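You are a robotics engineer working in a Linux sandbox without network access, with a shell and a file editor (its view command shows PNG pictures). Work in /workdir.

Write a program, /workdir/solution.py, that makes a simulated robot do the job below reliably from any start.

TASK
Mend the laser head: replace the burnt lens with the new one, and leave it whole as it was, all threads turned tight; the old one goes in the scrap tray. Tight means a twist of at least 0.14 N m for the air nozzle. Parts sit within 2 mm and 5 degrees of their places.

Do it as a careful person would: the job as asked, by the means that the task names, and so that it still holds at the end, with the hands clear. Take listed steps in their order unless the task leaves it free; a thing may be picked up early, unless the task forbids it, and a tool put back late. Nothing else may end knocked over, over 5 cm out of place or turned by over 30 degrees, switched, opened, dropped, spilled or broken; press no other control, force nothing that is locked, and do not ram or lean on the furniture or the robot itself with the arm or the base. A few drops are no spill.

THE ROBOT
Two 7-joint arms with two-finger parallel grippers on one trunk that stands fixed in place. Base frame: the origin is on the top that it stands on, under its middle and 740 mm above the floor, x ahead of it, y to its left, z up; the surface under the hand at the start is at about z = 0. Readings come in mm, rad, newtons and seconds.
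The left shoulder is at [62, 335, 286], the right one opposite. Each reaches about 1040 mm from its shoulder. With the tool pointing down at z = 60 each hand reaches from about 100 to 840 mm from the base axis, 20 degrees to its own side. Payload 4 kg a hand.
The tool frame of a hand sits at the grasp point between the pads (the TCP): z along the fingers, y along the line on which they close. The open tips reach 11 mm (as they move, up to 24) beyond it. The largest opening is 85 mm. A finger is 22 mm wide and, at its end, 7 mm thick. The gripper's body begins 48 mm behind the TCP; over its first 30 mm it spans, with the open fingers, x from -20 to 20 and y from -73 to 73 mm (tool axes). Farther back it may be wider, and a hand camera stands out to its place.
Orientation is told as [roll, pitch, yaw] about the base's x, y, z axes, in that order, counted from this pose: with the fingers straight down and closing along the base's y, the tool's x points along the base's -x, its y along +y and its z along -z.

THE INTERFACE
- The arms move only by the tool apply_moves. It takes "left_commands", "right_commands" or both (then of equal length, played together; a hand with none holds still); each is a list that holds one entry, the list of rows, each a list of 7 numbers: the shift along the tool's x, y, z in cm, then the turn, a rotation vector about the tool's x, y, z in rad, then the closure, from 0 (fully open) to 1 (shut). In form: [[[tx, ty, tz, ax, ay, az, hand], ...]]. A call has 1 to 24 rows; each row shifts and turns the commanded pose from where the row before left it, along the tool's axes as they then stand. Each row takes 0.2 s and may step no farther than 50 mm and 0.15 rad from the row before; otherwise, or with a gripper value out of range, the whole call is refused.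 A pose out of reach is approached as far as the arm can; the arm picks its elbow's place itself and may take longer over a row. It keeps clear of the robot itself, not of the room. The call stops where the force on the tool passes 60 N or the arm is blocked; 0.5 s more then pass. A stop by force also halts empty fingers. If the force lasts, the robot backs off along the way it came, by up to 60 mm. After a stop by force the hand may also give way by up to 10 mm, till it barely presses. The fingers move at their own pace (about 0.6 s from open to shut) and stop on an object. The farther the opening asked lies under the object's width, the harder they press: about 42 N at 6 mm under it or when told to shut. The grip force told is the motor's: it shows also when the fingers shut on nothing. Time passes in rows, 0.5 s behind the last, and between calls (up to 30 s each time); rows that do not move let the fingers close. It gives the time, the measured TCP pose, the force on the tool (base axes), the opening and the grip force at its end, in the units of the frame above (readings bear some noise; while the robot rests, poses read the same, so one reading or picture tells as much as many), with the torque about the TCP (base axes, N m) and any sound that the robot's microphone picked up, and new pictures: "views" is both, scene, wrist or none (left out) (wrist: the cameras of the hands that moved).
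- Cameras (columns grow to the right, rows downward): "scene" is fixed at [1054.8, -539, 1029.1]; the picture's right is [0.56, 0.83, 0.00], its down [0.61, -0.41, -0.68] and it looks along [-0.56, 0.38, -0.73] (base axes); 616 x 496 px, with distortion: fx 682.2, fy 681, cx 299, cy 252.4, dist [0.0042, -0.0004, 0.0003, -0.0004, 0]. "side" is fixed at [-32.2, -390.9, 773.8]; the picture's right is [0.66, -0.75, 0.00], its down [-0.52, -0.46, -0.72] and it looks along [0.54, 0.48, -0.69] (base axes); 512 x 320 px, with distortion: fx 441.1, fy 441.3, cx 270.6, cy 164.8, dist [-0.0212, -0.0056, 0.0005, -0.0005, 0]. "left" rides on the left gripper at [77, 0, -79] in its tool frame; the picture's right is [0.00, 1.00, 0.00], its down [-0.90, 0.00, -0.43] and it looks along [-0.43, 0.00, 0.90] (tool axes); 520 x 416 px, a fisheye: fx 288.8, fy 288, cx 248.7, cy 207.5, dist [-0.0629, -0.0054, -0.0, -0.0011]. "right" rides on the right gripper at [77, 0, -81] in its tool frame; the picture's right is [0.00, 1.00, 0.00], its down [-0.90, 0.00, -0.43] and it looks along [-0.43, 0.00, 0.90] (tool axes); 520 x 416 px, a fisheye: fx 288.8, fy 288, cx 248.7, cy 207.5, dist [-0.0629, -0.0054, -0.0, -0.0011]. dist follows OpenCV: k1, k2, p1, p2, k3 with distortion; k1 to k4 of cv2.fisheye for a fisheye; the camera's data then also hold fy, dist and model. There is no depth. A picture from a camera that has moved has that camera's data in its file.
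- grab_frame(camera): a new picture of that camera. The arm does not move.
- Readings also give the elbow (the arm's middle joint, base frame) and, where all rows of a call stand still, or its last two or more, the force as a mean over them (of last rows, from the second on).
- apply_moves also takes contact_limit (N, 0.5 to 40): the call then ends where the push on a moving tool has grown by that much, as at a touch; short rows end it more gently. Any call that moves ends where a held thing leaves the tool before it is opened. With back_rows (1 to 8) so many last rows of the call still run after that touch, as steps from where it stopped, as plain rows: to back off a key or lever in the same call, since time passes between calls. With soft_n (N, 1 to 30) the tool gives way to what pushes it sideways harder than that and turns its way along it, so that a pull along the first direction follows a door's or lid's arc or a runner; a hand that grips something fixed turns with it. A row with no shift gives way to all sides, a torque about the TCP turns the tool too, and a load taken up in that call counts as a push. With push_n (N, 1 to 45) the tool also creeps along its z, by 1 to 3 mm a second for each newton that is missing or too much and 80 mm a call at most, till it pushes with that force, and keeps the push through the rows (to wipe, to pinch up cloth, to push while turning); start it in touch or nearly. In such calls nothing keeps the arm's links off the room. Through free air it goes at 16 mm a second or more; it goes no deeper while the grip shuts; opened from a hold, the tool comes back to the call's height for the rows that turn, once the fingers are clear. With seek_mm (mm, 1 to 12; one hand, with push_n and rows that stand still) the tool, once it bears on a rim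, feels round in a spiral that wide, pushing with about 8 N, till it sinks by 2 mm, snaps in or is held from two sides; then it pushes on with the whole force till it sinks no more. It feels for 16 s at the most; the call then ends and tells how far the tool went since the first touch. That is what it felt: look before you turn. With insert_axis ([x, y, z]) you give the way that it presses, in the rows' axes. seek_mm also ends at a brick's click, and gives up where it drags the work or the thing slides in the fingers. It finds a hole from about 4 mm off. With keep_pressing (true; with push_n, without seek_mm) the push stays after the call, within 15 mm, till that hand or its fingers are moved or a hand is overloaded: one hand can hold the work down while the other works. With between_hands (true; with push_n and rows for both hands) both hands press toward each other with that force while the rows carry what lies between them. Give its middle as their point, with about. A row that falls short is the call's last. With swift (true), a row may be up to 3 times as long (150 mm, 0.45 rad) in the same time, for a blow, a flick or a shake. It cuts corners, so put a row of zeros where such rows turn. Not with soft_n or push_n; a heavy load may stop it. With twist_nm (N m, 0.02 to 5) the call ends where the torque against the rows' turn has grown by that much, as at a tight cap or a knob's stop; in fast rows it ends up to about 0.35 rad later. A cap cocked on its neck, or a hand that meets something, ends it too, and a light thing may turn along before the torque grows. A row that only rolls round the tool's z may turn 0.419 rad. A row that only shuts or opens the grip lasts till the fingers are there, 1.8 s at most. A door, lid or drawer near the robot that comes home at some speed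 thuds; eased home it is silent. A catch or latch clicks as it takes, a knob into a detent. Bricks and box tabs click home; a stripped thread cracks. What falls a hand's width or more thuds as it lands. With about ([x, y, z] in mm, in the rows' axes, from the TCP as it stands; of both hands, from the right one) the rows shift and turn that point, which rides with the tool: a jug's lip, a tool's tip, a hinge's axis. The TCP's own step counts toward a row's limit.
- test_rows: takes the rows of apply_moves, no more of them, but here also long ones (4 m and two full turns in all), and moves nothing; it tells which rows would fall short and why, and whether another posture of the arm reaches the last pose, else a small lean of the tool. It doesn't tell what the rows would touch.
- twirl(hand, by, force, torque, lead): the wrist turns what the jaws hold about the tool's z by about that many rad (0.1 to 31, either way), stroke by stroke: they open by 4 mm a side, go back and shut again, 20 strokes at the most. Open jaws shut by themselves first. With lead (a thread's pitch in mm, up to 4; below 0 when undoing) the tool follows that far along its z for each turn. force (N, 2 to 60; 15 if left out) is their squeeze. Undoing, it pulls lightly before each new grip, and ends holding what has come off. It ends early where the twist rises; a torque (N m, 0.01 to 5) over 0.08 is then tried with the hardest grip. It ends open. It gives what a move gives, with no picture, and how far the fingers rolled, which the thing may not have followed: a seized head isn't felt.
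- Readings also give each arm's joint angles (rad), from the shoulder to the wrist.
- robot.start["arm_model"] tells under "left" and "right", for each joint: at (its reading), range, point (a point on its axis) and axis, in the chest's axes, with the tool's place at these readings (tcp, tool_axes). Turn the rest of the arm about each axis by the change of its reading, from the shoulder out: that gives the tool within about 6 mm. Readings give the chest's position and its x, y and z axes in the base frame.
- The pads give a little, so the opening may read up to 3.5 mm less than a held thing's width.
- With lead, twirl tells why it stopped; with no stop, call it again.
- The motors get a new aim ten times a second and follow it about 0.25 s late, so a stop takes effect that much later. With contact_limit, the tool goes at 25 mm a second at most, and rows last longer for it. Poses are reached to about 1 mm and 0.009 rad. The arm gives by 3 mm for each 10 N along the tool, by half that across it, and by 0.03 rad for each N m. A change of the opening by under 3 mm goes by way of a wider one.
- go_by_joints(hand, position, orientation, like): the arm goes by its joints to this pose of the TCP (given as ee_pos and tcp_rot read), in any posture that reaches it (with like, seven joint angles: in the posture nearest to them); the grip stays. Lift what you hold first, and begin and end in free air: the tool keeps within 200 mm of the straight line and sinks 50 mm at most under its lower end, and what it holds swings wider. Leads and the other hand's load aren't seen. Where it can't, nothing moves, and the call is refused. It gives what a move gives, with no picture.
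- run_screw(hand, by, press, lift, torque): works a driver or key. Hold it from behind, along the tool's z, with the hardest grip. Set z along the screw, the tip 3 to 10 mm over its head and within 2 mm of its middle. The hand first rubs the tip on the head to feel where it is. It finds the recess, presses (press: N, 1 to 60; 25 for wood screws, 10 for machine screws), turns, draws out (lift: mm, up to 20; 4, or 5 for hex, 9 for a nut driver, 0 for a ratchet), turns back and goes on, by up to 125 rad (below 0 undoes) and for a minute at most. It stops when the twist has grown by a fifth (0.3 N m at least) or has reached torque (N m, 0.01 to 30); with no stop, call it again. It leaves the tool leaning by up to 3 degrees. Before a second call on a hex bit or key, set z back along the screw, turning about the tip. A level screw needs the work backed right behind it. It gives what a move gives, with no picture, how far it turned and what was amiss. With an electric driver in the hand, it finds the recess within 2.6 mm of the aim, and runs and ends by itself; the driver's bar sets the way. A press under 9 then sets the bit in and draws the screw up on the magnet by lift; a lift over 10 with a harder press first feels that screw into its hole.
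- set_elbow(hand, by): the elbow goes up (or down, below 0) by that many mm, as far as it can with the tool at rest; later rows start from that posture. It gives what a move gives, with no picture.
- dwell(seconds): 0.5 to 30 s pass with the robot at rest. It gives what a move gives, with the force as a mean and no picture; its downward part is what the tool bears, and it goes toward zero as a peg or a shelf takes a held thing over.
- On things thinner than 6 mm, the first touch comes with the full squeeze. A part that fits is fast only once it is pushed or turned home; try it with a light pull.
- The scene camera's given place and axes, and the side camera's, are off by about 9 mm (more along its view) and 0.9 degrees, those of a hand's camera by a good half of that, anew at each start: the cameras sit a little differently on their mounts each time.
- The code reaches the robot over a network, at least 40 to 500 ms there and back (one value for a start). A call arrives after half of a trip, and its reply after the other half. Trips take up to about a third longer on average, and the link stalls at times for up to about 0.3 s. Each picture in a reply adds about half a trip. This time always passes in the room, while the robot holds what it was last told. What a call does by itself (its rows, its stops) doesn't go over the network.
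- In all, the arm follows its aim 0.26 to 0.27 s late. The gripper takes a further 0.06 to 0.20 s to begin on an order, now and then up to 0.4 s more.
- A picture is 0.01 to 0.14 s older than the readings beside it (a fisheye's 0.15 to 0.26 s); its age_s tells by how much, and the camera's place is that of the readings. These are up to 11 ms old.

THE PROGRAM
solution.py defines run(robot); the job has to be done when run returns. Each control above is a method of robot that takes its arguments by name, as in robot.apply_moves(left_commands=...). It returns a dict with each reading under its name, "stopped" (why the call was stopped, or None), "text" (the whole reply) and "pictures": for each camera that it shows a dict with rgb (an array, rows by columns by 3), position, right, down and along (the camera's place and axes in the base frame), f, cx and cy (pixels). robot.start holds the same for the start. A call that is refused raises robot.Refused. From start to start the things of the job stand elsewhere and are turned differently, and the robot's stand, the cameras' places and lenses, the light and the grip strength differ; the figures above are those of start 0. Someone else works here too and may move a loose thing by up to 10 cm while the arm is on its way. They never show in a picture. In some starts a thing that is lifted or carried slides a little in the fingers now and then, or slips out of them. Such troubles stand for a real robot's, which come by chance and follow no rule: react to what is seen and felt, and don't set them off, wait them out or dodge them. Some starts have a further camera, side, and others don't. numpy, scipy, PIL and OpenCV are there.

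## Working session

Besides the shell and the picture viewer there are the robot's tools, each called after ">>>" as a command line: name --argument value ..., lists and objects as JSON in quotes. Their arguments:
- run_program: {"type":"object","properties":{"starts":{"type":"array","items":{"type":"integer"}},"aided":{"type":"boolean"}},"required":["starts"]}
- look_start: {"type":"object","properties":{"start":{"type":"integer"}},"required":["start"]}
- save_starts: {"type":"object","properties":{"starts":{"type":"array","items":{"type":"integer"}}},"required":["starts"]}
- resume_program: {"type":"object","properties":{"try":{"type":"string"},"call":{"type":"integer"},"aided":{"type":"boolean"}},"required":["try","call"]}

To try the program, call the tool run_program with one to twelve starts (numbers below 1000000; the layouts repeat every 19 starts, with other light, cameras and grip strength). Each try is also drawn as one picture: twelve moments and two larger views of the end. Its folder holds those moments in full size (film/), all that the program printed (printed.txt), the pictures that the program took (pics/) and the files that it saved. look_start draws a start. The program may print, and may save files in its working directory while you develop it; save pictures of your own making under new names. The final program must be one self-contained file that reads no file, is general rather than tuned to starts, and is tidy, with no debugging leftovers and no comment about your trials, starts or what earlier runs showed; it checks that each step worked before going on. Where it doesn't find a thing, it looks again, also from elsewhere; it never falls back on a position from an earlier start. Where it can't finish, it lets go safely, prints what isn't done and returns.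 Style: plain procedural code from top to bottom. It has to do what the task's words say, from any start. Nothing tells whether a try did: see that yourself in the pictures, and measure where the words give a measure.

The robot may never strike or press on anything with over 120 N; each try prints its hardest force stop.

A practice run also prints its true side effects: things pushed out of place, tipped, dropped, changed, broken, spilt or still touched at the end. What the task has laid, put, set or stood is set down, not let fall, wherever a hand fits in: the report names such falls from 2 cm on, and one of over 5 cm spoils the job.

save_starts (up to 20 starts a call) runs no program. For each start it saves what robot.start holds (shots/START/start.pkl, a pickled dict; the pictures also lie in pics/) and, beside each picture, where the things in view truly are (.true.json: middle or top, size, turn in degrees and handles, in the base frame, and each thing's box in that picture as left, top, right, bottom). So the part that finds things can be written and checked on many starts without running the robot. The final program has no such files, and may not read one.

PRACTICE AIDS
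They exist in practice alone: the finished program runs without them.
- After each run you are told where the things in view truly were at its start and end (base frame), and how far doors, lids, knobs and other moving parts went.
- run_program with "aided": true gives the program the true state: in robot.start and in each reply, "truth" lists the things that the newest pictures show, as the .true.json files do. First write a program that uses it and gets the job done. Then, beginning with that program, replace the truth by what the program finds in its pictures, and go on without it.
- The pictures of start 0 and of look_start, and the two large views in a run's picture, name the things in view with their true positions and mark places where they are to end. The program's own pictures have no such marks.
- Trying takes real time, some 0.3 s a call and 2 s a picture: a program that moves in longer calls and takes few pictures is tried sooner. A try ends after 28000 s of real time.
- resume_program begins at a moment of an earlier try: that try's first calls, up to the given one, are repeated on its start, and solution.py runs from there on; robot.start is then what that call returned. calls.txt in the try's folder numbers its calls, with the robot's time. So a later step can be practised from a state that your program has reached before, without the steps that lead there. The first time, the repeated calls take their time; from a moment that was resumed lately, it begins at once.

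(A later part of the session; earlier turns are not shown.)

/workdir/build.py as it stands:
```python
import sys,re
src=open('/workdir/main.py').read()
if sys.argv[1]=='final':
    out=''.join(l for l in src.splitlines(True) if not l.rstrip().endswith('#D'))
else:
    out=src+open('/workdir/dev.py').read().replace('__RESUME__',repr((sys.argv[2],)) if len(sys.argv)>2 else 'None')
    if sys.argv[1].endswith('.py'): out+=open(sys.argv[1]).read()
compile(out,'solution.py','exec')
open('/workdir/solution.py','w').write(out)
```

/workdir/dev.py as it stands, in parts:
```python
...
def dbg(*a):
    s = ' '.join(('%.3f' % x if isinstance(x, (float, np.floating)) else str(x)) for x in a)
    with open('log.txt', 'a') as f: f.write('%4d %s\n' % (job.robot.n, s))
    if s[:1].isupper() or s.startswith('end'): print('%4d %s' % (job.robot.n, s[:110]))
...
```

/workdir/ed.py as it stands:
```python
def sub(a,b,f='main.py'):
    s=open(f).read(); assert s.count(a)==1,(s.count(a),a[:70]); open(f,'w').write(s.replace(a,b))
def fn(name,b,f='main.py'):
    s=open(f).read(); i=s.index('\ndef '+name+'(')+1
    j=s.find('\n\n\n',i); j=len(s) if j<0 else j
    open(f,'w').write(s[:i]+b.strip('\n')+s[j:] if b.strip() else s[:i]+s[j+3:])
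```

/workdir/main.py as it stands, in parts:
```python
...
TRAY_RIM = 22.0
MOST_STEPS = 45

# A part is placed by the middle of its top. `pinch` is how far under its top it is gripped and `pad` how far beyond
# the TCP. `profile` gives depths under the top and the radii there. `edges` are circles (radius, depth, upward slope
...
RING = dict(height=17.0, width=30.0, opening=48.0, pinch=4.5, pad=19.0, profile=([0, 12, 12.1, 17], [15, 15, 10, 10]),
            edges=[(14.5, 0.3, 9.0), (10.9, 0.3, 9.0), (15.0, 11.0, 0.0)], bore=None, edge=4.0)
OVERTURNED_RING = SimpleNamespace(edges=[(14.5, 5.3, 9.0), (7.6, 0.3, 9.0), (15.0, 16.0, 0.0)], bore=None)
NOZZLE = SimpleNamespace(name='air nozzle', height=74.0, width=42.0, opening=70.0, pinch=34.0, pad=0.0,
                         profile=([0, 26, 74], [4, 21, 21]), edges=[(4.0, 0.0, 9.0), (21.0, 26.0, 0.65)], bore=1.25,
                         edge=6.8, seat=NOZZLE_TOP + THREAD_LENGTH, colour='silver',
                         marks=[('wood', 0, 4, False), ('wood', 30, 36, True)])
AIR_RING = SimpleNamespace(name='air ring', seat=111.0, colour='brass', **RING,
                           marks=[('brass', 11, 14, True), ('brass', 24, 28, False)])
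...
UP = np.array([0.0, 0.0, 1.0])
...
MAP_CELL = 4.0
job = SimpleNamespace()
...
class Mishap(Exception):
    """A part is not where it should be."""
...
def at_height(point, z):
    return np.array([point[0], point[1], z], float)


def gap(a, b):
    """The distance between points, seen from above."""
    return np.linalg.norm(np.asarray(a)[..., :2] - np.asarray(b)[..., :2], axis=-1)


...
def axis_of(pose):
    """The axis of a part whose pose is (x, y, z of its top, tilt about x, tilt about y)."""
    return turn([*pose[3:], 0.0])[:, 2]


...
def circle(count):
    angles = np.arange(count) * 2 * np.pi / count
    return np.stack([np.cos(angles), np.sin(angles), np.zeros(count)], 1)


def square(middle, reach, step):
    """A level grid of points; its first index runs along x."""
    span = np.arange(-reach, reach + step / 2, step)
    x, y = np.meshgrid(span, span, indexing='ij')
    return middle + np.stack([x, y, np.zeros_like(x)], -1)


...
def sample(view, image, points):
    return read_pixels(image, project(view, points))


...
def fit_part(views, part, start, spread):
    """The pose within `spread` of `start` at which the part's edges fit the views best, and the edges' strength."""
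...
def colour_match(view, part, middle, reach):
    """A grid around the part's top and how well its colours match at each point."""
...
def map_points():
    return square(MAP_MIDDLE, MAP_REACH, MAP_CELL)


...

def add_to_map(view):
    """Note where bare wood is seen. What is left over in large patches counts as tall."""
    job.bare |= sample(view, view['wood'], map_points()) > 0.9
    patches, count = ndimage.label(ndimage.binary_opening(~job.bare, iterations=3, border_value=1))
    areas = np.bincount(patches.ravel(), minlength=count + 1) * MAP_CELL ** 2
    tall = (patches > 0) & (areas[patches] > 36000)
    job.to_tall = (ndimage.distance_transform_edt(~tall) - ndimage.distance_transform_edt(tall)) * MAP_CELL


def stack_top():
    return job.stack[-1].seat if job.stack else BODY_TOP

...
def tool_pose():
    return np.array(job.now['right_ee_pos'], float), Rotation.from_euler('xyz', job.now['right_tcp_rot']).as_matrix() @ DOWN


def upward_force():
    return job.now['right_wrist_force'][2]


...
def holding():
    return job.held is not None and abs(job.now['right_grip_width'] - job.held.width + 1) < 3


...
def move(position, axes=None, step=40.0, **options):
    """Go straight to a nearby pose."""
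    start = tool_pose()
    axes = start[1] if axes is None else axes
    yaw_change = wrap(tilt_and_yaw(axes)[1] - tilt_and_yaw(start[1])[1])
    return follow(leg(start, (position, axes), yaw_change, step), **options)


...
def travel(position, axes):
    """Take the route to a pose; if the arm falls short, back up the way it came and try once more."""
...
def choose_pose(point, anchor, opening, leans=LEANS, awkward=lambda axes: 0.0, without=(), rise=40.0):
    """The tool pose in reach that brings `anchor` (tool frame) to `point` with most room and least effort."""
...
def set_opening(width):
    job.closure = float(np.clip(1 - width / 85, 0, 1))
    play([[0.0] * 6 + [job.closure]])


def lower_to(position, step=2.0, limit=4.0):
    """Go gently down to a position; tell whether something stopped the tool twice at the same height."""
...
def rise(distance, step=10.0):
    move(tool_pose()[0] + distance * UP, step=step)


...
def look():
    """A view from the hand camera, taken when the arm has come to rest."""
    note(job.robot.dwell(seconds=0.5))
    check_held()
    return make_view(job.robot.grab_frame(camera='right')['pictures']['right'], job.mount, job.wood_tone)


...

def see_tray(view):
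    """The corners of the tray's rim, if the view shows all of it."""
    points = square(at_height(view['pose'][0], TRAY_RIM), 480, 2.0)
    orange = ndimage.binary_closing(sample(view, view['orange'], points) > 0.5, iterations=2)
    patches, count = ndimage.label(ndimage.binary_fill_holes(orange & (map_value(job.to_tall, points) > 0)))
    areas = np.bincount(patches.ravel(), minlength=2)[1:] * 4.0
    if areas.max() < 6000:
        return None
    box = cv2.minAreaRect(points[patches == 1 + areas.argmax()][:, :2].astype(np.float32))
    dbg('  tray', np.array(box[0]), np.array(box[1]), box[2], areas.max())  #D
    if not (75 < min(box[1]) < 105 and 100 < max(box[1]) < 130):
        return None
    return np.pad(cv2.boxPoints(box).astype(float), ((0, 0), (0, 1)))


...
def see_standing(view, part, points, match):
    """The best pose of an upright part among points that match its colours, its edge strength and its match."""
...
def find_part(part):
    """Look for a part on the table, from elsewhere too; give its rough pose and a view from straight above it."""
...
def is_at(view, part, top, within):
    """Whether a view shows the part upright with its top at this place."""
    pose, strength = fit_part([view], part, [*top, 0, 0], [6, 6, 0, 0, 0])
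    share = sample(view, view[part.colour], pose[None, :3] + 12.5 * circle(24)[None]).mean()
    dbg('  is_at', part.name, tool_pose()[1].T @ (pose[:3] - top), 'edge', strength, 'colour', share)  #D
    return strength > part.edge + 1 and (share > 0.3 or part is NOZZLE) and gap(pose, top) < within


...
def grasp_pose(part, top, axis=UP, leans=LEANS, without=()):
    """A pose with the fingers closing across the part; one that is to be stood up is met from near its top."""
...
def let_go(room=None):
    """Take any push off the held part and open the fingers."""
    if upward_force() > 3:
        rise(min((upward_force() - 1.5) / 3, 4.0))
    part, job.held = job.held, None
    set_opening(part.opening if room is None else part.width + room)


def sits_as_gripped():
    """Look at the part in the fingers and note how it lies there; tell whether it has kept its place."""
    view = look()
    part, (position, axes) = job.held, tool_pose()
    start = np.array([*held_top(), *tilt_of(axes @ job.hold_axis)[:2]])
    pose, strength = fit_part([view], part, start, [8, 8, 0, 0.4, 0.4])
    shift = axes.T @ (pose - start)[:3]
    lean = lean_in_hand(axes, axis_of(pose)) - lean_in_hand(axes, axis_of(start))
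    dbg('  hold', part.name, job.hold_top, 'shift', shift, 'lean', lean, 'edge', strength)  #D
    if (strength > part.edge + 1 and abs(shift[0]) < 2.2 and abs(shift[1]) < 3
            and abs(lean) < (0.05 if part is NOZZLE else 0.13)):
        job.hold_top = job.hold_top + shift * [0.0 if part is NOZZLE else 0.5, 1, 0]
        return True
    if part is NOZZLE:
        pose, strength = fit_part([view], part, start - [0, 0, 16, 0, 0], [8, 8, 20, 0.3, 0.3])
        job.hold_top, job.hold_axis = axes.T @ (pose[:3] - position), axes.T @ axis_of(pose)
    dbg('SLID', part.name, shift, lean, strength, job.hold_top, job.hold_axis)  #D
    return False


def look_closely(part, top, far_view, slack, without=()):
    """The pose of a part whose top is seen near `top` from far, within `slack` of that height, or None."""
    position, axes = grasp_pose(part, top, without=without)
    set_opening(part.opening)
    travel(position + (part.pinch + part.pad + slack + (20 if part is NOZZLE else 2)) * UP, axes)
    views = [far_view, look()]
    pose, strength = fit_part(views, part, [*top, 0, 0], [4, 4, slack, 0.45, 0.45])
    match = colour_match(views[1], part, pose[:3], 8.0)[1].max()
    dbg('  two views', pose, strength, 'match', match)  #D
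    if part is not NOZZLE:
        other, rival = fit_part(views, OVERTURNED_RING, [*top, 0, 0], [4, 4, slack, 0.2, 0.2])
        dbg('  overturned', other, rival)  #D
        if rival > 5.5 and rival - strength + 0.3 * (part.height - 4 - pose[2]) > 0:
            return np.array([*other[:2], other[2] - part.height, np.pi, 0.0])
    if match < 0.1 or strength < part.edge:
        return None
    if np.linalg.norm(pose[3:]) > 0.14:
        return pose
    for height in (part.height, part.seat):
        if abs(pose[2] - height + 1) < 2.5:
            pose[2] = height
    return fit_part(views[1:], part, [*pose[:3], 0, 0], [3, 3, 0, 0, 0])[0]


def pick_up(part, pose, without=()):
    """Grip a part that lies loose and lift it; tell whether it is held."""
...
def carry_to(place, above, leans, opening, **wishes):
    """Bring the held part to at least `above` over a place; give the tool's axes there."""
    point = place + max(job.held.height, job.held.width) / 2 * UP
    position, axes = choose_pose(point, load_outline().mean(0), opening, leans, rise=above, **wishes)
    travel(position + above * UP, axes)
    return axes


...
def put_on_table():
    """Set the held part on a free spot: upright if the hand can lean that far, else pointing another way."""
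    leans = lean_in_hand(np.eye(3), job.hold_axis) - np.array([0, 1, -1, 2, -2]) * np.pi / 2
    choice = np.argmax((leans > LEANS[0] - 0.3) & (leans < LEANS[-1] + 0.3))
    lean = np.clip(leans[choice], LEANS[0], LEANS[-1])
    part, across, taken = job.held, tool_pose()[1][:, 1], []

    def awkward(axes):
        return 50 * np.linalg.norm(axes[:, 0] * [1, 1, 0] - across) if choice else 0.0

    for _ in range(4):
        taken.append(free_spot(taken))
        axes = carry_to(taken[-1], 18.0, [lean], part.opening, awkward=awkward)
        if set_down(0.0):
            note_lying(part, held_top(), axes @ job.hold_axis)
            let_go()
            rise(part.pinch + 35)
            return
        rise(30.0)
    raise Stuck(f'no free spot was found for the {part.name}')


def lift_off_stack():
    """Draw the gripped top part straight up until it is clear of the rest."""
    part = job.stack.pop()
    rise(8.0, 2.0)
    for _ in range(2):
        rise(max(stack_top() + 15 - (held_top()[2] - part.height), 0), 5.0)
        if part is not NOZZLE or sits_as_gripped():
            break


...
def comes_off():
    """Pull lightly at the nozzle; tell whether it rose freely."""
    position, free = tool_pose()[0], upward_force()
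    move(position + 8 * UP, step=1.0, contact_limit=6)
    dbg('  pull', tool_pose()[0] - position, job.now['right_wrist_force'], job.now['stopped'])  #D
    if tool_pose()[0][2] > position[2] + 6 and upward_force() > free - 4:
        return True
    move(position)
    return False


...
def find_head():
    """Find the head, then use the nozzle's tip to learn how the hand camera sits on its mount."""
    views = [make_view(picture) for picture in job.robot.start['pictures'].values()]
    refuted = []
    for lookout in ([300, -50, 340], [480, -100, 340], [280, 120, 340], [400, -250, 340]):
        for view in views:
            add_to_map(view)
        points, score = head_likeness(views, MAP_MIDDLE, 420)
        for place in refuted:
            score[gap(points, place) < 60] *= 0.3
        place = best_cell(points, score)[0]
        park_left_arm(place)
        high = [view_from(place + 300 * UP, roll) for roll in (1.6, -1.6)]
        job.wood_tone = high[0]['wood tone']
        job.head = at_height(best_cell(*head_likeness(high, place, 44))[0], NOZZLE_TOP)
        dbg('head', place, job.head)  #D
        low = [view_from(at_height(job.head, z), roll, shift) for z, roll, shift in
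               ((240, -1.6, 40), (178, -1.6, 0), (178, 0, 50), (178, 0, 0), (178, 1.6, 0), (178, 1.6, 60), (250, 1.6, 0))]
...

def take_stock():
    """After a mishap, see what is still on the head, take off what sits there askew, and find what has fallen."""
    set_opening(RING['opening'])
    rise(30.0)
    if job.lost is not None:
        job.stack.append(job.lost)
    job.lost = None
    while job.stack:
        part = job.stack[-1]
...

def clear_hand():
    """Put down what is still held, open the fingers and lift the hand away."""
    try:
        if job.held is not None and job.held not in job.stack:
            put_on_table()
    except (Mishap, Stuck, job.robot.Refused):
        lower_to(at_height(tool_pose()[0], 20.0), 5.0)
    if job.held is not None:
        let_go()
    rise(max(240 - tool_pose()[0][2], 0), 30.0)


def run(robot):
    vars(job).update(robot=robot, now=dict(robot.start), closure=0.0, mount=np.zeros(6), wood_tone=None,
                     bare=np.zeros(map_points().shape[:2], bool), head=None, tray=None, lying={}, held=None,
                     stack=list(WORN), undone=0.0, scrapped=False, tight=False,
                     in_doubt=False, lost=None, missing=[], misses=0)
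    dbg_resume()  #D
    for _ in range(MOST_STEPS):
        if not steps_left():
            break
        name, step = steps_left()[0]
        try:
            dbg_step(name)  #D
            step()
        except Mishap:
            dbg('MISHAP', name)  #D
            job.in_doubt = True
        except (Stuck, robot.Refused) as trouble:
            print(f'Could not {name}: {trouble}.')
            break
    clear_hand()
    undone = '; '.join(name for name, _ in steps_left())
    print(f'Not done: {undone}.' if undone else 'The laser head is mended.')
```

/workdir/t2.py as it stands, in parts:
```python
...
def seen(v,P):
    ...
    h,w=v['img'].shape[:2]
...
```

```bash
cd /workdir && cp main.py main_v2.py && cat > e1.py <<'E'
from ed import *
sub("OVERTURNED_RING = SimpleNamespace(edges=[(14.5, 5.3, 9.0), (7.6, 0.3, 9.0), (15.0, 16.0, 0.0)], bore=None)\n","")
sub("edge=6.8, seat","edge=7.5, seat")
sub("MOST_STEPS = 45\n","MOST_STEPS = 45\nMOST_FAILURES = 3\n")
fn('see_tray','''
def see_tray(view):
    """The corners of the tray's rim, if the view shows all of it."""
    points = square(at_height(view['pose'][0], TRAY_RIM), 480, 2.0)
    orange = ndimage.binary_closing(sample(view, view['orange'], points) > 0.5, iterations=2)
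    patches = ndimage.label(ndimage.binary_fill_holes(orange))[0]
    areas = np.bincount(patches.ravel()) * 4.0
    for patch in np.flatnonzero(areas > 7500)[1:]:
        box = cv2.minAreaRect(points[patches == patch][:, :2].astype(np.float32))
        dbg('  tray', np.array(box[0]), np.array(box[1]), box[2], areas[patch])  #D
        if 79 < min(box[1]) < 100 and 103 < max(box[1]) < 126 and areas[patch] > 0.8 * np.prod(box[1]):
            return np.pad(cv2.boxPoints(box).astype(float), ((0, 0), (0, 1)))
    return None
''')
fn('look_at','''
def look_at(point, distance):
    """Look straight down on a point, with the TCP `distance` above it, and bring the map up to date."""
    travel(*choose_pose(point, np.array([70.0, 0.0, distance]), job.now['right_grip_width'], rise=0.0))
    view = look()
    add_to_map(view)
    return view
''')
fn('add_to_map','''
def add_to_map(view):
    """Note where bare wood is seen. What is left over in large patches, the tray aside, counts as tall."""
    points = map_points()
    job.bare |= sample(view, view['wood'], points) > 0.9
    low = job.bare if job.tray is None else job.bare | (gap(points, job.tray.mean(0)) < 60)
    patches, count = ndimage.label(ndimage.binary_opening(~low, iterations=3, border_value=1))
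    areas = np.bincount(patches.ravel(), minlength=count + 1) * MAP_CELL ** 2
    tall = (patches > 0) & (areas[patches] > 36000)
    job.to_tall = (ndimage.distance_transform_edt(~tall) - ndimage.distance_transform_edt(tall)) * MAP_CELL
''')
sub('''    for view in views:
        add_to_map(view)
    for view in views:
        job.tray = see_tray(view) if job.tray is None else job.tray
        if NEW''','''    for view in views:
        job.tray = see_tray(view) if job.tray is None else job.tray
        add_to_map(view)
    for view in views:
        if NEW''')
fn('look_closely','''
def rim_contrast(view, top):
    """How much lighter a ring's rim looks from above than what lies just inside it; little if it is upside down."""
    rings = top + np.array([12.5, 9.3])[:, None, None] * circle(24)
    rim, inside = np.median(sample(view, view['rgb'].mean(-1), rings), 1)
    return np.log((rim + 8) / (inside + 8))


def look_closely(part, top, far_view, slack, without=()):
    """The pose of a part whose top is seen near `top` from far, within `slack` of that height, or None."""
    position, axes = grasp_pose(part, top, without=without)
    set_opening(part.opening)
    travel(position + (part.pinch + part.pad + slack + (20 if part is NOZZLE else 2)) * UP, axes)
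    views = [far_view, look()]
    tilt = 0.45 if part is NOZZLE else 0.0
    pose, strength = fit_part(views, part, [*top, 0, 0], [4, 4, slack, tilt, tilt])
    match = colour_match(views[1], part, pose[:3], 8.0)[1].max()
    dbg('  two views', pose, strength, 'match', match, 'rim', rim_contrast(far_view, pose[:3]))  #D
    if strength < part.edge:
        return None
    if part is not NOZZLE and strength > 5.5 and pose[2] + 8 * rim_contrast(far_view, pose[:3]) < part.height - 1:
        dbg('OVERTURNED', part.name)  #D
        return np.array([*pose[:2], 0.0, np.pi, 0.0])
    if match < 0.1:
        return None
    if np.linalg.norm(pose[3:]) > 0.14:
        return pose
    for height in (part.height, part.seat):
        if -4 < pose[2] - height < 1.5:
            pose[2] = height
    return fit_part(views[1:], part, [*pose[:3], 0, 0], [3, 3, 0, 0, 0])[0]
''')
sub("(0.05 if part is NOZZLE else 0.13)","(0.08 if part is NOZZLE else 0.13)")
sub("carry_to(taken[-1], 18.0,","carry_to(taken[-1], NOZZLE.height + 6,")
sub('''    position, free = tool_pose()[0], upward_force()
    move(position + 8''','''    position = tool_pose()[0]
    move(position + 8''')
sub("upward_force() > free - 4:","upward_force() > -5:")
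fn('take_stock','''
def see_on_head(part):
    """The pose of a part that lies topmost on the head, in its seat or not, or None."""
    seat = at_height(job.head, part.seat)
    view = look_at(seat, 110.0)
    slack = 22.0 if part is NOZZLE else 8.0
    pose, strength, match = see_standing(view, part, *colour_match(view, part, seat + (slack - 4) * UP, 18.0))
    dbg('ON HEAD', part.name, pose, strength, match)  #D
    if strength < part.edge - 0.5 or match < 0.4:
        return None
    if part is NOZZLE and is_at(view, AIR_RING, at_height(job.head, AIR_RING.seat), 6.0):
        return None
    job.lying.pop(part.name, None)
    return look_closely(part, pose[:3], view, slack, ('head',))


def take_stock():
    """After a mishap, see what is still on the head, take off what may sit there wrong, and find what has fallen."""
    empty_hand()
    set_opening(RING['opening'])
    rise(30.0)
    lost, job.lost = job.lost, None
    if lost is not None and lost not in job.stack:
        job.stack.append(lost)
    while job.stack:
        part = job.stack[-1]
        pose = see_on_head(part)
        if pose is None:
            job.missing.append(job.stack.pop())
        elif (axis_of(pose)[2] == 1 and gap(pose, job.head) < 2 and -5 < pose[2] - part.seat < 1.5
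              and (part is NOZZLE or part is not lost)):
            break
        elif pick_up(part, pose, ('head',)):
            lift_off_stack()
            put_on_table()
        else:
            raise Mishap()
    while job.missing:
        find_part(job.missing[-1])
        job.missing.pop()
    job.in_doubt = False
''')
sub('''def lift_off_stack():''','''def empty_hand():
    """Let go of a part that is still on the head, or stand one that is carried on the table."""
    if job.held in job.stack:
        let_go()
        rise(job.stack[-1].pinch + 35)
    elif job.held is not None:
        put_on_table()


def lift_off_stack():''')
fn('clear_hand','''
def clear_hand():
    """Put down what is still held and lift the hand away."""
    try:
        empty_hand()
    except (Mishap, Stuck, job.robot.Refused):
        if holding():
            job.held = None
            lower_to(at_height(tool_pose()[0], 20.0), 5.0)
        set_opening(NOZZLE.opening)
    rise(max(240 - tool_pose()[0][2], 0), 30.0)
''')
sub('''            print(f'Could not {name}: {trouble}.')
            break
''','''            print(f'Could not {name}: {trouble}.')
            job.failures += 1
            job.in_doubt = job.head is not None
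            if job.failures == MOST_FAILURES:
                break
''')
sub("missing=[], misses=0)","missing=[], misses=0, failures=0)")
E
python e1.py && grep -n "look_at(" main.py && python build.py dev
```

```text
542:def look_at(point, distance):
664:        view = look_at(point, distance)
675:            view = look_at(point, distance)
684:        tray = see_tray(look_at(point, distance))
687:            tray = see_tray(look_at(tray.mean(0), 170.0))
1096:    view = look_at(seat, 110.0)
```

```bash
cd /workdir && python - <<'E'
from ed import *
sub("print(f'Could not {name}: {trouble}.')","print(f'A try to {name} failed: {trouble}.')")
E
python build.py dev
```

```text
(no output)
```

>>> run_program --starts '[11,8,2,12,10,5,7,9,14,15,16,17]' --aided true

```text
start 11: the program ran to its end; ended at 1112 s after 675 calls; force stops 0; side effects: none; picture: runs/029_start11/film.png
truly, at the start (base frame, mm): new lens middle [606.0, -51.0, 11.0], turned -56.0 degrees; air nozzle middle [472.0, -63.0, 102.0], turned -6.0 degrees; head scrap top [742.0, -116.0, 4.0], turned -6.0 degrees; leaflet middle [417.0, 188.0, 133.0], turned -14.0 degrees
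truly, at the end (base frame, mm): new lens middle [510.0, -70.0, 23.0], turned -98.0 degrees; spacer ring middle [543.0, -71.0, 17.0], turned -165.0 degrees; air ring middle [559.0, -69.0, 9.0], turned -122.0 degrees; air nozzle middle [588.0, -109.0, 24.0], turned -121.0 degrees; burnt lens middle [743.0, -114.0, 13.0], turned 95.0 degrees; head scrap top [743.0, -116.0, 4.0], turned -6.0 degrees; scrap tray middle [743.0, -116.0, 11.0], turned -6.0 degrees; leaflet middle [417.0, 188.0, 133.0], turned -14.0 degrees
  86 SOUND ['heard: thud']
  86 STOP stopped in row 18 (right hand): the held thing left the tool; the commanded pose is now the measured one
  86 SLIPPED air nozzle [ 543.3 -153.1  121.2] 35.700
  86 MISHAP take the air nozzle off
  92 ON HEAD air nozzle [468.51 -50.77 160.     0.     0.  ] 8.692 0.621
  96 ON HEAD air ring [471.16 -62.56 115.     0.     0.  ] 6.048 0.961
 299 STOP stopped in row 24 (right hand): the held thing left the tool; the commanded pose is now the measured one
 299 SLIPPED air nozzle [ 539.6 -157.3  120.7] 33.700
 299 MISHAP fit the air nozzle
 305 ON HEAD air nozzle [471.62 -50.23 160.     0.     0.  ] 8.715 0.671
 309 ON HEAD air ring [470.48 -62.08 115.     0.     0.  ] 5.877 0.946
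 333 TRAVEL SHORT [511.7  -60.88 122.46] [513.2 -57.9 129.2] None
A try to fit the air nozzle failed: the air nozzle could not be picked up.
 413 ON HEAD air ring [469.02 -63.6  115.     0.     0.  ] 6.064 0.917
 436 ON HEAD spacer [469.93 -63.16 103.     0.     0.  ] 6.261 0.945
A try to fit the air nozzle failed: the air nozzle could not be picked up.
 547 ON HEAD air ring [461.68 -45.85 115.     0.     0.  ] 4.673 0.160
 551 ON HEAD spacer None 0.000 0.000
 555 ON HEAD new lens None 0.000 0.000
A try to fit the new lens failed: the new lens could not be picked up.
Not done: see where the parts are; fit the new lens; fit the spacer; fit the air ring; fit the air nozzle; turn the air nozzle tight.
 675 end t 1112.000 real 1104

start 8: the program ran to its end; ended at 463 s after 309 calls; force stops 0; side effects: none; picture: runs/029_start8/film.png
truly, at the start (base frame, mm): new lens middle [90.0, -60.0, 9.0], turned 92.0 degrees; air nozzle middle [237.0, 128.0, 102.0], turned -96.0 degrees; head scrap top [127.0, 79.0, 4.0], turned 145.0 degrees; leaflet middle [485.0, 150.0, 133.0], turned -92.0 degrees; scrap tray middle [127.0, 79.0, 11.0], turned 145.0 degrees
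truly, at the end (base frame, mm): new lens middle [238.0, 129.0, 79.0], turned 91.0 degrees; air nozzle middle [237.0, 128.0, 102.0], turned -88.0 degrees; burnt lens middle [125.0, 83.0, 13.0], turned -94.0 degrees; head scrap top [127.0, 79.0, 4.0], turned 145.0 degrees; scrap tray middle [127.0, 79.0, 11.0], turned 145.0 degrees; leaflet middle [485.0, 150.0, 133.0], turned -92.0 degrees
The laser head is mended.
 309 end t 462.500 real 516

start 2: the program ran to its end; ended at 588 s after 431 calls; force stops 0; side effects: none; picture: runs/029_start2/film.png
truly, at the start (base frame, mm): new lens middle [211.0, 145.0, 9.0], turned 141.0 degrees; air nozzle middle [337.0, 178.0, 102.0], turned -96.0 degrees; head scrap top [283.0, -92.0, 4.0], turned -96.0 degrees; leaflet middle [559.0, 246.0, 133.0], turned -112.0 degrees; scrap tray middle [283.0, -92.0, 11.0], turned -96.0 degrees
truly, at the end (base frame, mm): new lens middle [337.0, 179.0, 79.0], turned 144.0 degrees; air nozzle middle [337.0, 178.0, 102.0], turned -28.0 degrees; burnt lens middle [282.0, -94.0, 13.0], turned -76.0 degrees; head scrap top [283.0, -92.0, 4.0], turned -96.0 degrees; leaflet middle [559.0, 246.0, 133.0], turned -112.0 degrees; scrap tray middle [283.0, -92.0, 11.0], turned -96.0 degrees
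A try to take the air nozzle off failed: the air nozzle did not come off.
 164 ON HEAD air nozzle [337.55 177.25 160.     0.     0.  ] 10.687 0.765
The laser head is mended.
 431 end t 587.700 real 627

start 12: the program ran to its end; ended at 455 s after 309 calls; force stops 0; side effects: none; picture: runs/029_start12/film.png
truly, at the start (base frame, mm): new lens middle [497.0, -17.0, 9.0], turned 127.0 degrees; air nozzle middle [572.0, -63.0, 102.0], turned -6.0 degrees; head scrap top [842.0, -116.0, 4.0], turned -6.0 degrees; leaflet middle [624.0, 182.0, 133.0], turned -16.0 degrees
truly, at the end (base frame, mm): new lens middle [571.0, -63.0, 79.0], turned 127.0 degrees; air nozzle middle [572.0, -63.0, 102.0], turned -74.0 degrees; burnt lens middle [847.0, -117.0, 13.0], turned -6.0 degrees; head scrap top [843.0, -116.0, 4.0], turned -6.0 degrees; leaflet middle [624.0, 182.0, 133.0], turned -16.0 degrees; scrap tray middle [843.0, -116.0, 11.0], turned -6.0 degrees
The laser head is mended.
 309 end t 455.100 real 501

start 10: the program ran to its end; ended at 562 s after 348 calls; force stops 0; side effects: none; picture: runs/029_start10/film.png
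truly, at the start (base frame, mm): new lens middle [223.0, 15.0, 13.0], turned -52.0 degrees; air nozzle middle [287.0, 178.0, 102.0], turned -96.0 degrees; head scrap top [233.0, -92.0, 4.0], turned -96.0 degrees; leaflet middle [509.0, 112.0, 133.0], turned -90.0 degrees; scrap tray middle [233.0, -92.0, 11.0], turned -96.0 degrees
truly, at the end (base frame, mm): new lens middle [288.0, 179.0, 79.0], turned -101.0 degrees; air nozzle middle [287.0, 178.0, 102.0], turned -41.0 degrees; burnt lens middle [233.0, -92.0, 13.0], turned -56.0 degrees; head scrap top [233.0, -92.0, 4.0], turned -96.0 degrees; leaflet middle [509.0, 112.0, 133.0], turned -90.0 degrees; scrap tray middle [233.0, -92.0, 11.0], turned -96.0 degrees
The laser head is mended.
 348 end t 562.000 real 604

start 5: the program ran to its end; ended at 439 s after 320 calls; force stops 0; side effects: none; picture: runs/029_start5/film.png
truly, at the start (base frame, mm): new lens middle [163.0, 64.0, 9.0], turned 35.0 degrees; air nozzle middle [237.0, 128.0, 102.0], turned -96.0 degrees; head scrap top [183.0, -142.0, 4.0], turned -96.0 degrees; leaflet middle [503.0, 14.0, 133.0], turned -104.0 degrees; scrap tray middle [183.0, -142.0, 11.0], turned -96.0 degrees
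truly, at the end (base frame, mm): new lens middle [237.0, 128.0, 79.0], turned 28.0 degrees; air nozzle middle [237.0, 128.0, 102.0], turned -120.0 degrees; burnt lens middle [184.0, -142.0, 13.0], turned -177.0 degrees; head scrap top [183.0, -142.0, 4.0], turned -96.0 degrees; leaflet middle [503.0, 14.0, 133.0], turned -104.0 degrees; scrap tray middle [183.0, -142.0, 11.0], turned -96.0 degrees
The laser head is mended.
 320 end t 439.100 real 483

start 7: the program ran to its end; ended at 491 s after 348 calls; force stops 0; side effects: none; picture: runs/029_start7/film.png
truly, at the start (base frame, mm): new lens middle [381.0, 208.0, 9.0], turned 123.0 degrees; air nozzle middle [287.0, 228.0, 102.0], turned -96.0 degrees; head scrap top [253.0, -19.0, 4.0], turned -36.0 degrees; leaflet middle [546.0, 248.0, 133.0], turned -96.0 degrees; scrap tray middle [253.0, -19.0, 11.0], turned -36.0 degrees
truly, at the end (base frame, mm): new lens middle [287.0, 229.0, 79.0], turned 124.0 degrees; air nozzle middle [287.0, 228.0, 102.0], turned -97.0 degrees; burnt lens middle [251.0, -19.0, 13.0], turned -46.0 degrees; head scrap top [253.0, -19.0, 4.0], turned -36.0 degrees; leaflet middle [546.0, 248.0, 133.0], turned -96.0 degrees; scrap tray middle [253.0, -19.0, 11.0], turned -36.0 degrees
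The laser head is mended.
 348 end t 490.600 real 544

start 9: the program ran to its end; ended at 542 s after 313 calls; force stops 0; side effects: none; picture: runs/029_start9/film.png
truly, at the start (base frame, mm): new lens middle [303.0, -55.0, 9.0], turned -162.0 degrees; air nozzle middle [237.0, 128.0, 102.0], turned -96.0 degrees; head scrap top [183.0, -142.0, 4.0], turned -96.0 degrees; leaflet middle [482.0, 98.0, 133.0], turned -85.0 degrees; scrap tray middle [183.0, -142.0, 11.0], turned -96.0 degrees
truly, at the end (base frame, mm): new lens middle [237.0, 128.0, 79.0], turned -162.0 degrees; air nozzle middle [237.0, 128.0, 102.0], turned -144.0 degrees; burnt lens middle [182.0, -143.0, 13.0], turned -156.0 degrees; head scrap top [183.0, -142.0, 4.0], turned -96.0 degrees; leaflet middle [482.0, 98.0, 133.0], turned -85.0 degrees; scrap tray middle [183.0, -142.0, 11.0], turned -96.0 degrees
The laser head is mended.
 313 end t 542.000 real 596

start 14: the program ran to its end; ended at 595 s after 386 calls; force stops 1, the hardest at 60 N; side effects: none; picture: runs/029_start14/film.png
truly, at the start (base frame, mm): new lens middle [222.0, 137.0, 9.0], turned -59.0 degrees; air nozzle middle [337.0, 178.0, 102.0], turned -96.0 degrees; head scrap top [284.0, -56.0, 4.0], turned -23.0 degrees; leaflet middle [578.0, 244.0, 133.0], turned -108.0 degrees; scrap tray middle [284.0, -56.0, 11.0], turned -23.0 degrees
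truly, at the end (base frame, mm): new lens middle [336.0, 179.0, 79.0], turned -58.0 degrees; air nozzle middle [337.0, 178.0, 102.0], turned -69.0 degrees; burnt lens middle [284.0, -56.0, 13.0], turned 1.0 degrees; head scrap top [284.0, -55.0, 4.0], turned -23.0 degrees; leaflet middle [578.0, 244.0, 133.0], turned -108.0 degrees; scrap tray middle [284.0, -55.0, 11.0], turned -23.0 degrees
 316 SEEK air nozzle [ 0.21 -0.29  2.4 ] [-3.4, -2.5, 8.8] t the tool's z of: [5.236, -2.094]
the right tool went s
 317 STOP stopped in row 14 (right hand): the arm was blocked; the commanded pose is now the measured one
 319 SLID air nozzle [5.33 0.   0.08] -0.071 13.045 [  0.16  -0.45 -31.26] [ 0.02  0.   -1.  ]
 321 STOP stopped in row 4 (right hand): the force on the tool passed its limit at 60 N (the readings are from afte
 321 TRAVEL SHORT [223.81 156.78 122.74] [337.5 178.3 118.6] stopped in row 4 (right hand): the force on the tool p
 322 STOP stopped in row 2 (right hand): the arm was blocked; the commanded pose is now the measured one
 324 STOP stopped in row 7 (right hand): the held thing left the tool; the commanded pose is now the measured one
 324 SLIPPED air nozzle [253.7 170.3 175.7] 32.600
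 324 MISHAP fit the air nozzle
 330 ON HEAD air nozzle [337.38 178.74 160.     0.     0.  ] 11.843 0.838
The laser head is mended.
 386 end t 595.300 real 658

start 15: the program ran to its end; ended at 484 s after 333 calls; force stops 0; side effects: none; picture: runs/029_start15/film.png
truly, at the start (base frame, mm): new lens middle [587.0, -162.0, 9.0], turned -5.0 degrees; air nozzle middle [472.0, -63.0, 102.0], turned -6.0 degrees; head scrap top [742.0, -116.0, 4.0], turned -6.0 degrees; leaflet middle [407.0, 157.0, 133.0], turned -21.0 degrees
truly, at the end (base frame, mm): new lens middle [472.0, -62.0, 79.0], turned -5.0 degrees; air nozzle middle [472.0, -63.0, 102.0], turned -121.0 degrees; burnt lens middle [742.0, -115.0, 13.0], turned 95.0 degrees; head scrap top [743.0, -116.0, 4.0], turned -6.0 degrees; leaflet middle [407.0, 157.0, 133.0], turned -21.0 degrees; scrap tray middle [743.0, -116.0, 11.0], turned -6.0 degrees
The laser head is mended.
 333 end t 484.000 real 546

start 16: the program ran to its end; ended at 717 s after 508 calls; force stops 0; side effects: none; picture: runs/029_start16/film.png
truly, at the start (base frame, mm): new lens middle [575.0, 48.0, 9.0], turned -58.0 degrees; air nozzle middle [472.0, -63.0, 102.0], turned -6.0 degrees; head scrap top [703.0, -64.0, 4.0], turned 102.0 degrees; leaflet middle [518.0, 191.0, 133.0], turned 3.0 degrees
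truly, at the end (base frame, mm): new lens middle [472.0, -62.0, 79.0], turned -58.0 degrees; air nozzle middle [472.0, -63.0, 102.0], turned 48.0 degrees; burnt lens middle [705.0, -62.0, 13.0], turned -15.0 degrees; head scrap top [703.0, -64.0, 4.0], turned 102.0 degrees; leaflet middle [518.0, 191.0, 133.0], turned 3.0 degrees; scrap tray middle [703.0, -64.0, 11.0], turned 102.0 degrees
 102 SOUND ['heard: thud']
 102 SLIPPED air ring [ 448.7 -178.2  119.8] 20.400
 102 MISHAP take the air ring off
 108 ON HEAD air ring None 0.000 0.000
 112 ON HEAD spacer [471.22 -63.01 103.     0.     0.  ] 5.636 0.987
 243 OVERTURNED air ring
 251 SLIPPED air ring [ 522.2 -217.7   50.1] 20.500
 251 MISHAP fit the air ring
 257 ON HEAD air ring [478.71 -55.96 115.     0.     0.  ] 4.824 0.166
 261 ON HEAD spacer [472.86 -64.17 103.     0.     0.  ] 5.642 0.921
 275 SOUND ['heard: thud']
 275 STOP stopped in row 8 (right hand): the held thing left the tool; the commanded pose is now the measured one
 275 SLIPPED spacer [ 447.7 -175.9  119.8] 20.500
 275 MISHAP see where the parts are
 281 ON HEAD spacer None 0.000 0.000
 285 ON HEAD new lens [472.28 -63.86  91.     0.     0.  ] 7.121 0.927
 338 OVERTURNED air ring
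 388 STOP stopped in row 14 (right hand): the held thing left the tool; the commanded pose is now the measured one
 388 SLIPPED air ring [ 445.1 -191.2  115.1] 20.400
 388 MISHAP fit the air ring
 394 ON HEAD air ring [477.54 -55.25 115.     0.     0.  ] 4.807 0.214
 398 ON HEAD spacer [471.18 -61.81 103.     0.     0.  ] 5.443 0.981
The laser head is mended.
 508 end t 717.300 real 750

start 17: the program ran to its end; ended at 693 s after 397 calls; force stops 0; side effects: none; picture: runs/029_start17/film.png
truly, at the start (base frame, mm): new lens middle [148.0, 70.0, 9.0], turned -153.0 degrees; air nozzle middle [287.0, 178.0, 102.0], turned -96.0 degrees; head scrap top [223.0, -57.0, 4.0], turned 175.0 degrees; leaflet middle [481.0, 200.0, 133.0], turned -84.0 degrees; scrap tray middle [223.0, -57.0, 11.0], turned 175.0 degrees
truly, at the end (base frame, mm): new lens middle [287.0, 178.0, 79.0], turned -153.0 degrees; air nozzle middle [287.0, 178.0, 102.0], turned -115.0 degrees; burnt lens middle [223.0, -56.0, 13.0], turned -36.0 degrees; head scrap top [223.0, -57.0, 4.0], turned 175.0 degrees; leaflet middle [481.0, 200.0, 133.0], turned -84.0 degrees; scrap tray middle [223.0, -57.0, 11.0], turned 175.0 degrees
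  66 TRAVEL SHORT [-16.   8. 300.] [ 29.7  -1.5 339.7] None
  69 TRAVEL SHORT [-16.   8. 300.] [ 24.5  -0.9 360.3] None
A try to find the laser head failed: the arm did not get where it should.
The laser head is mended.
 397 end t 692.400 real 725
```

```bash
cd /workdir && sed -n '/^ *8[0-9] /,/^ 1[12][0-9] ==/p' runs/029_start11/log.txt | cut -c1-150 | head -40; echo ...; awk '$1>=285 && $1<=412' runs/029_start11/log.txt | cut -c1-170; grep " pic " runs/029_start11/trace.txt | awk '$1>85 && $1<440' | grep -v "{}" | cut -c1-200
```

```text
  80   pull [0.9 0.1 6.8] [0.1, 0.0, -1.3] None
  84   hold air nozzle [  0.   0. -34.] shift [-0.35 -0.18  0.  ] lean 0.014 edge 13.112
  85   pose [ 543.93 -152.18   40.  ] yaw 3.142 tilt [0. 0.] cost 1.056 rank 0
  86 SOUND ['heard: thud']
  86 STOP stopped in row 18 (right hand): the held thing left the tool; the commanded pose is now the measured one
  86 SLIPPED air nozzle [ 543.3 -153.1  121.2] 35.700
  86 MISHAP take the air nozzle off
  86 == see where the parts are t 167.700 real 141
  89   pose [401.7  -62.52 252.  ] yaw 3.142 tilt [ 0. -0.] cost 0.002 rank 0
  92 ON HEAD air nozzle [468.51 -50.77 160.     0.     0.  ] 8.692 0.621
  92   is_at air ring [ 0.19  0.09 -0.  ] edge 6.357 colour 1.000
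  93   pose [401.7  -62.52 221.  ] yaw 3.142 tilt [ 0. -0.] cost 0.002 rank 0
  96 ON HEAD air ring [471.16 -62.56 115.     0.     0.  ] 6.048 0.961
  97   pose [471.16 -62.56 129.5 ] yaw 3.142 tilt [ 0. -0.] cost 0.002 rank 0
 101   two views [471.84 -62.71 109.91   0.     0.  ] 7.222 match 0.975 rim 0.550
 102   pose [ 473.3  -153.06  170.  ] yaw 3.142 tilt [ 0. -0.] cost 0.001 rank 0
 105   see air nozzle [ 520.17 -108.27   74.      0.      0.  ] edge 6.978 match 0.618
 105   fallen [493.61 -42.8   21.     0.27  -1.55] 0.691
 106   pose [460.05 -36.37 170.  ] yaw 3.142 tilt [ 0. -0.] cost 0.001 rank 0
 109   see air nozzle [529.83 -48.07  74.     0.     0.  ] edge 6.097 match 0.656
 109   fallen [500.01 -63.37  21.     0.79  -1.36] 0.713
 109 == take the air ring off t 200.800 real 180
 110   pose [471.7  -62.52 125.5 ] yaw 3.142 tilt [ 0. -0.] cost 0.001 rank 0
 114   is_at air ring [0.77 0.26 0.  ] edge 8.391 colour 1.000
 120   grip air ring 29.600 37.600 hold [ 0.4  0.  15.1] 0.000 [-0.1, 1.2, -0.1]
 123   pose [ 543.69 -151.74   38.6 ] yaw 2.443 tilt [ 0. -0.] cost 0.351 rank 0
 127   set down 0.023 0.600
 129 == take the spacer off t 235.600 real 216
...
 285   pose [504.35 -92.47 170.  ] yaw 2.094 tilt [ 0. -0.] cost 0.001 rank 0
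 288   see air nozzle [ 535.  -143.9   74.     0.     0. ] edge 6.494 match 0.900
 288   fallen [ 560.23 -178.74   21.      1.36    0.79] 0.859
 289   pose [ 543.23 -149.29   28.46] yaw 2.094 tilt [0.43 0.25] cost 94.959 rank 0
 296   grip air nozzle 41.200 43.800 hold [ 33.68  -0.   -10.81] 1.067 [0.0, 0.0, 0.1]
 298   pose [ 539.74 -157.08   39.73] yaw -2.269 tilt [ 0.77 -0.64] cost 41.042 rank 0
 299 STOP stopped in row 24 (right hand): the held thing left the tool; the commanded pose is now the measured one
 299 SLIPPED air nozzle [ 539.6 -157.3  120.7] 33.700
 299 MISHAP fit the air nozzle
 299 == see where the parts are t 516.000 real 543
 302   pose [ 426.71 -116.14  252.  ] yaw -2.269 tilt [ 0. -0.] cost 0.043 rank 0
 305 ON HEAD air nozzle [471.62 -50.23 160.     0.     0.  ] 8.715 0.671
 305   is_at air ring [ 0.22 -0.25  0.  ] edge 6.103 colour 1.000
 306   pose [ 426.71 -116.14  221.  ] yaw -2.269 tilt [ 0. -0.] cost 0.002 rank 0
 309 ON HEAD air ring [470.48 -62.08 115.     0.     0.  ] 5.877 0.946
 310   pose [470.48 -62.08 129.5 ] yaw -2.269 tilt [ 0. -0.] cost 0.001 rank 0
 314   two views [470.45 -61.75 110.69   0.     0.  ] 7.157 match 0.990 rim 0.456
 315   pose [ 503.89 -205.06  170.  ] yaw -2.269 tilt [ 0. -0.] cost 0.000 rank 0
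 318   see air nozzle [ 523.61 -107.92   74.      0.      0.  ] edge 6.454 match 0.625
 318   fallen [520.5  -33.09  21.    -1.55   0.27] 0.616
 319   pose [ 503.89 -205.06  300.  ] yaw -2.269 tilt [ 0. -0.] cost 0.000 rank 0
 322   see air nozzle [ 674.31 -149.15   74.      0.      0.  ] edge 7.176 match 0.630
 322   fallen [ 514.26 -108.35   21.      1.57   -0.  ] 0.634
 323   pose [ 469.27 -124.97  170.  ] yaw -2.269 tilt [ 0. -0.] cost 0.000 rank 0
 326   see air nozzle [ 566.99 -103.55   74.      0.      0.  ] edge 6.655 match 0.613
 326   fallen [518.19 -28.41  21.    -1.55   0.27] 0.638
 326 == fit the air nozzle t 557.200 real 594
 327   pose [ 466.77 -118.47  170.  ] yaw -2.269 tilt [ 0. -0.] cost 0.000 rank 0
 330   see air nozzle [ 651.84 -127.22   74.      0.      0.  ] edge 7.029 match 0.619
 330   fallen [517.6  -27.39  21.    -1.55   0.27] 0.637
 331   pose [511.7  -60.88  28.46] yaw -1.745 tilt [-0.49  0.09] cost 374.380 rank 0
 333 TRAVEL SHORT [511.7  -60.88 122.46] [513.2 -57.9 129.2] None
 342   pose [ 499.02 -132.77  170.  ] yaw -1.745 tilt [ 0. -0.] cost 0.001 rank 0
 345   see air nozzle [657.83 -71.53  74.     0.     0.  ] edge 7.078 match 0.628
 345   fallen [519.33 -27.41  21.    -1.55   0.27] 0.634
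 345   tray [ 739.07 -114.43] [ 83.29 113.6 ] 84.472 7960.000
 346   pose [513.42 -60.89  27.73] yaw -1.745 tilt [-0.2   0.03] cost 379.322 rank 0
 357   pose [ 500.75 -132.78  170.  ] yaw -1.745 tilt [ 0. -0.] cost 0.003 rank 0
 360   see air nozzle [657.7  -71.59  74.     0.     0.  ] edge 7.117 match 0.631
 360   fallen [518.72 -27.91  21.    -1.55   0.27] 0.643
 360   tray [ 735.15 -114.03] [ 83.38 121.  ] 84.289 9072.000
 361   pose [512.82 -61.4   28.46] yaw -1.745 tilt [-0.49  0.09] cost 377.368 rank 0
 369   pose [ 500.14 -133.29  170.  ] yaw -1.745 tilt [ 0. -0.] cost 0.003 rank 0
 372   see air nozzle [ 651.32 -126.2    74.      0.      0.  ] edge 7.349 match 0.629
 372   fallen [519.4  -27.74  21.    -1.55   0.27] 0.632
 372   tray [ 736.84 -114.03] [ 82.99 117.81] 84.289 8916.000
 373   pose [513.5  -61.22  28.46] yaw -1.745 tilt [-0.49  0.09] cost 380.679 rank 0
 381   pose [ 500.82 -133.11  170.  ] yaw -1.745 tilt [ 0. -0.] cost 0.000 rank 0
 384   see air nozzle [657.48 -71.66  74.     0.     0.  ] edge 6.976 match 0.625
 384   fallen [518.88 -27.82  21.    -1.55   0.27] 0.633
 384   tray [ 734.68 -113.92] [ 83.35 112.64] 84.472 7648.000
 385   pose [512.98 -61.3   28.46] yaw -1.745 tilt [-0.49  0.09] cost 378.407 rank 0
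 394   pose [ 500.3  -133.19  170.  ] yaw -1.745 tilt [ 0. -0.] cost 0.001 rank 0
 397   see air nozzle [ 652.09 -126.59   74.      0.      0.  ] edge 6.891 match 0.625
 397   fallen [517.86 -26.98  21.    -1.55   0.27] 0.638
 397   tray [ 735.5  -114.22] [ 82.9  120.85] 84.472 8992.000
 398   pose [511.95 -60.46  27.73] yaw -1.745 tilt [-0.2   0.03] cost 374.717 rank 0
 407 == see where the parts are t 689.400 real 742
 410   pose [ 459.55 -131.45  221.  ] yaw -1.745 tilt [ 0. -0.] cost 0.000 rank 0
92 pic {'new lens': ([634.0, -38.0, 9.0], 0), 'air nozzle': ([544.0, -38.0, 24.0], 116)}
134 pic {'air ring': ([537.0, -158.0, 9.0], 0)}
153 pic {'spacer ring': ([379.0, -131.0, 9.0], 0)}
165 pic {'burnt lens': ([671.0, -90.0, 148.0], 0)}
175 pic {'burnt lens': ([743.0, -114.0, 13.0], 0), 'scrap tray': ([743.0, -116.0, 11.0], 0)}
198 pic {'new lens': ([470.0, -63.0, 106.0], 1)}
206 pic {'new lens': ([471.0, -63.0, 79.0], 0)}
225 pic {'spacer ring': ([475.0, -62.0, 120.0], 1)}
236 pic {'new lens': ([472.0, -63.0, 79.0], 0), 'spacer ring': ([472.0, -63.0, 91.0], 0)}
255 pic {'air ring': ([471.0, -63.0, 130.0], 0)}
265 pic {'spacer ring': ([471.0, -63.0, 91.0], 0), 'air ring': ([470.0, -62.0, 103.0], 0)}
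288 pic {'air ring': ([471.0, -62.0, 103.0], 0), 'air nozzle': ([542.0, -152.0, 21.0], 90)}
305 pic {'air nozzle': ([585.0, -108.0, 24.0], 91)}
345 pic {'new lens': ([472.0, -62.0, 79.0], 0), 'spacer ring': ([472.0, -61.0, 91.0], 0), 'air ring': ([472.0, -60.0, 103.0], 0)}
360 pic {'new lens': ([471.0, -63.0, 79.0], 0), 'spacer ring': ([471.0, -64.0, 91.0], 0), 'air ring': ([470.0, -64.0, 103.0], 0)}
372 pic {'new lens': ([472.0, -62.0, 79.0], 0), 'spacer ring': ([472.0, -61.0, 91.0], 0), 'air ring': ([472.0, -60.0, 103.0], 0)}
384 pic {'spacer ring': ([472.0, -62.0, 91.0], 0), 'air ring': ([473.0, -61.0, 103.0], 0)}
397 pic {'spacer ring': ([472.0, -61.0, 91.0], 0)}
413 pic {'new lens': ([471.0, -63.0, 79.0], 0), 'spacer ring': ([470.0, -63.0, 91.0], 0), 'air ring': ([470.0, -64.0, 103.0], 0)}
436 pic {'air ring': ([379.0, -135.0, 9.0], 0)}
```

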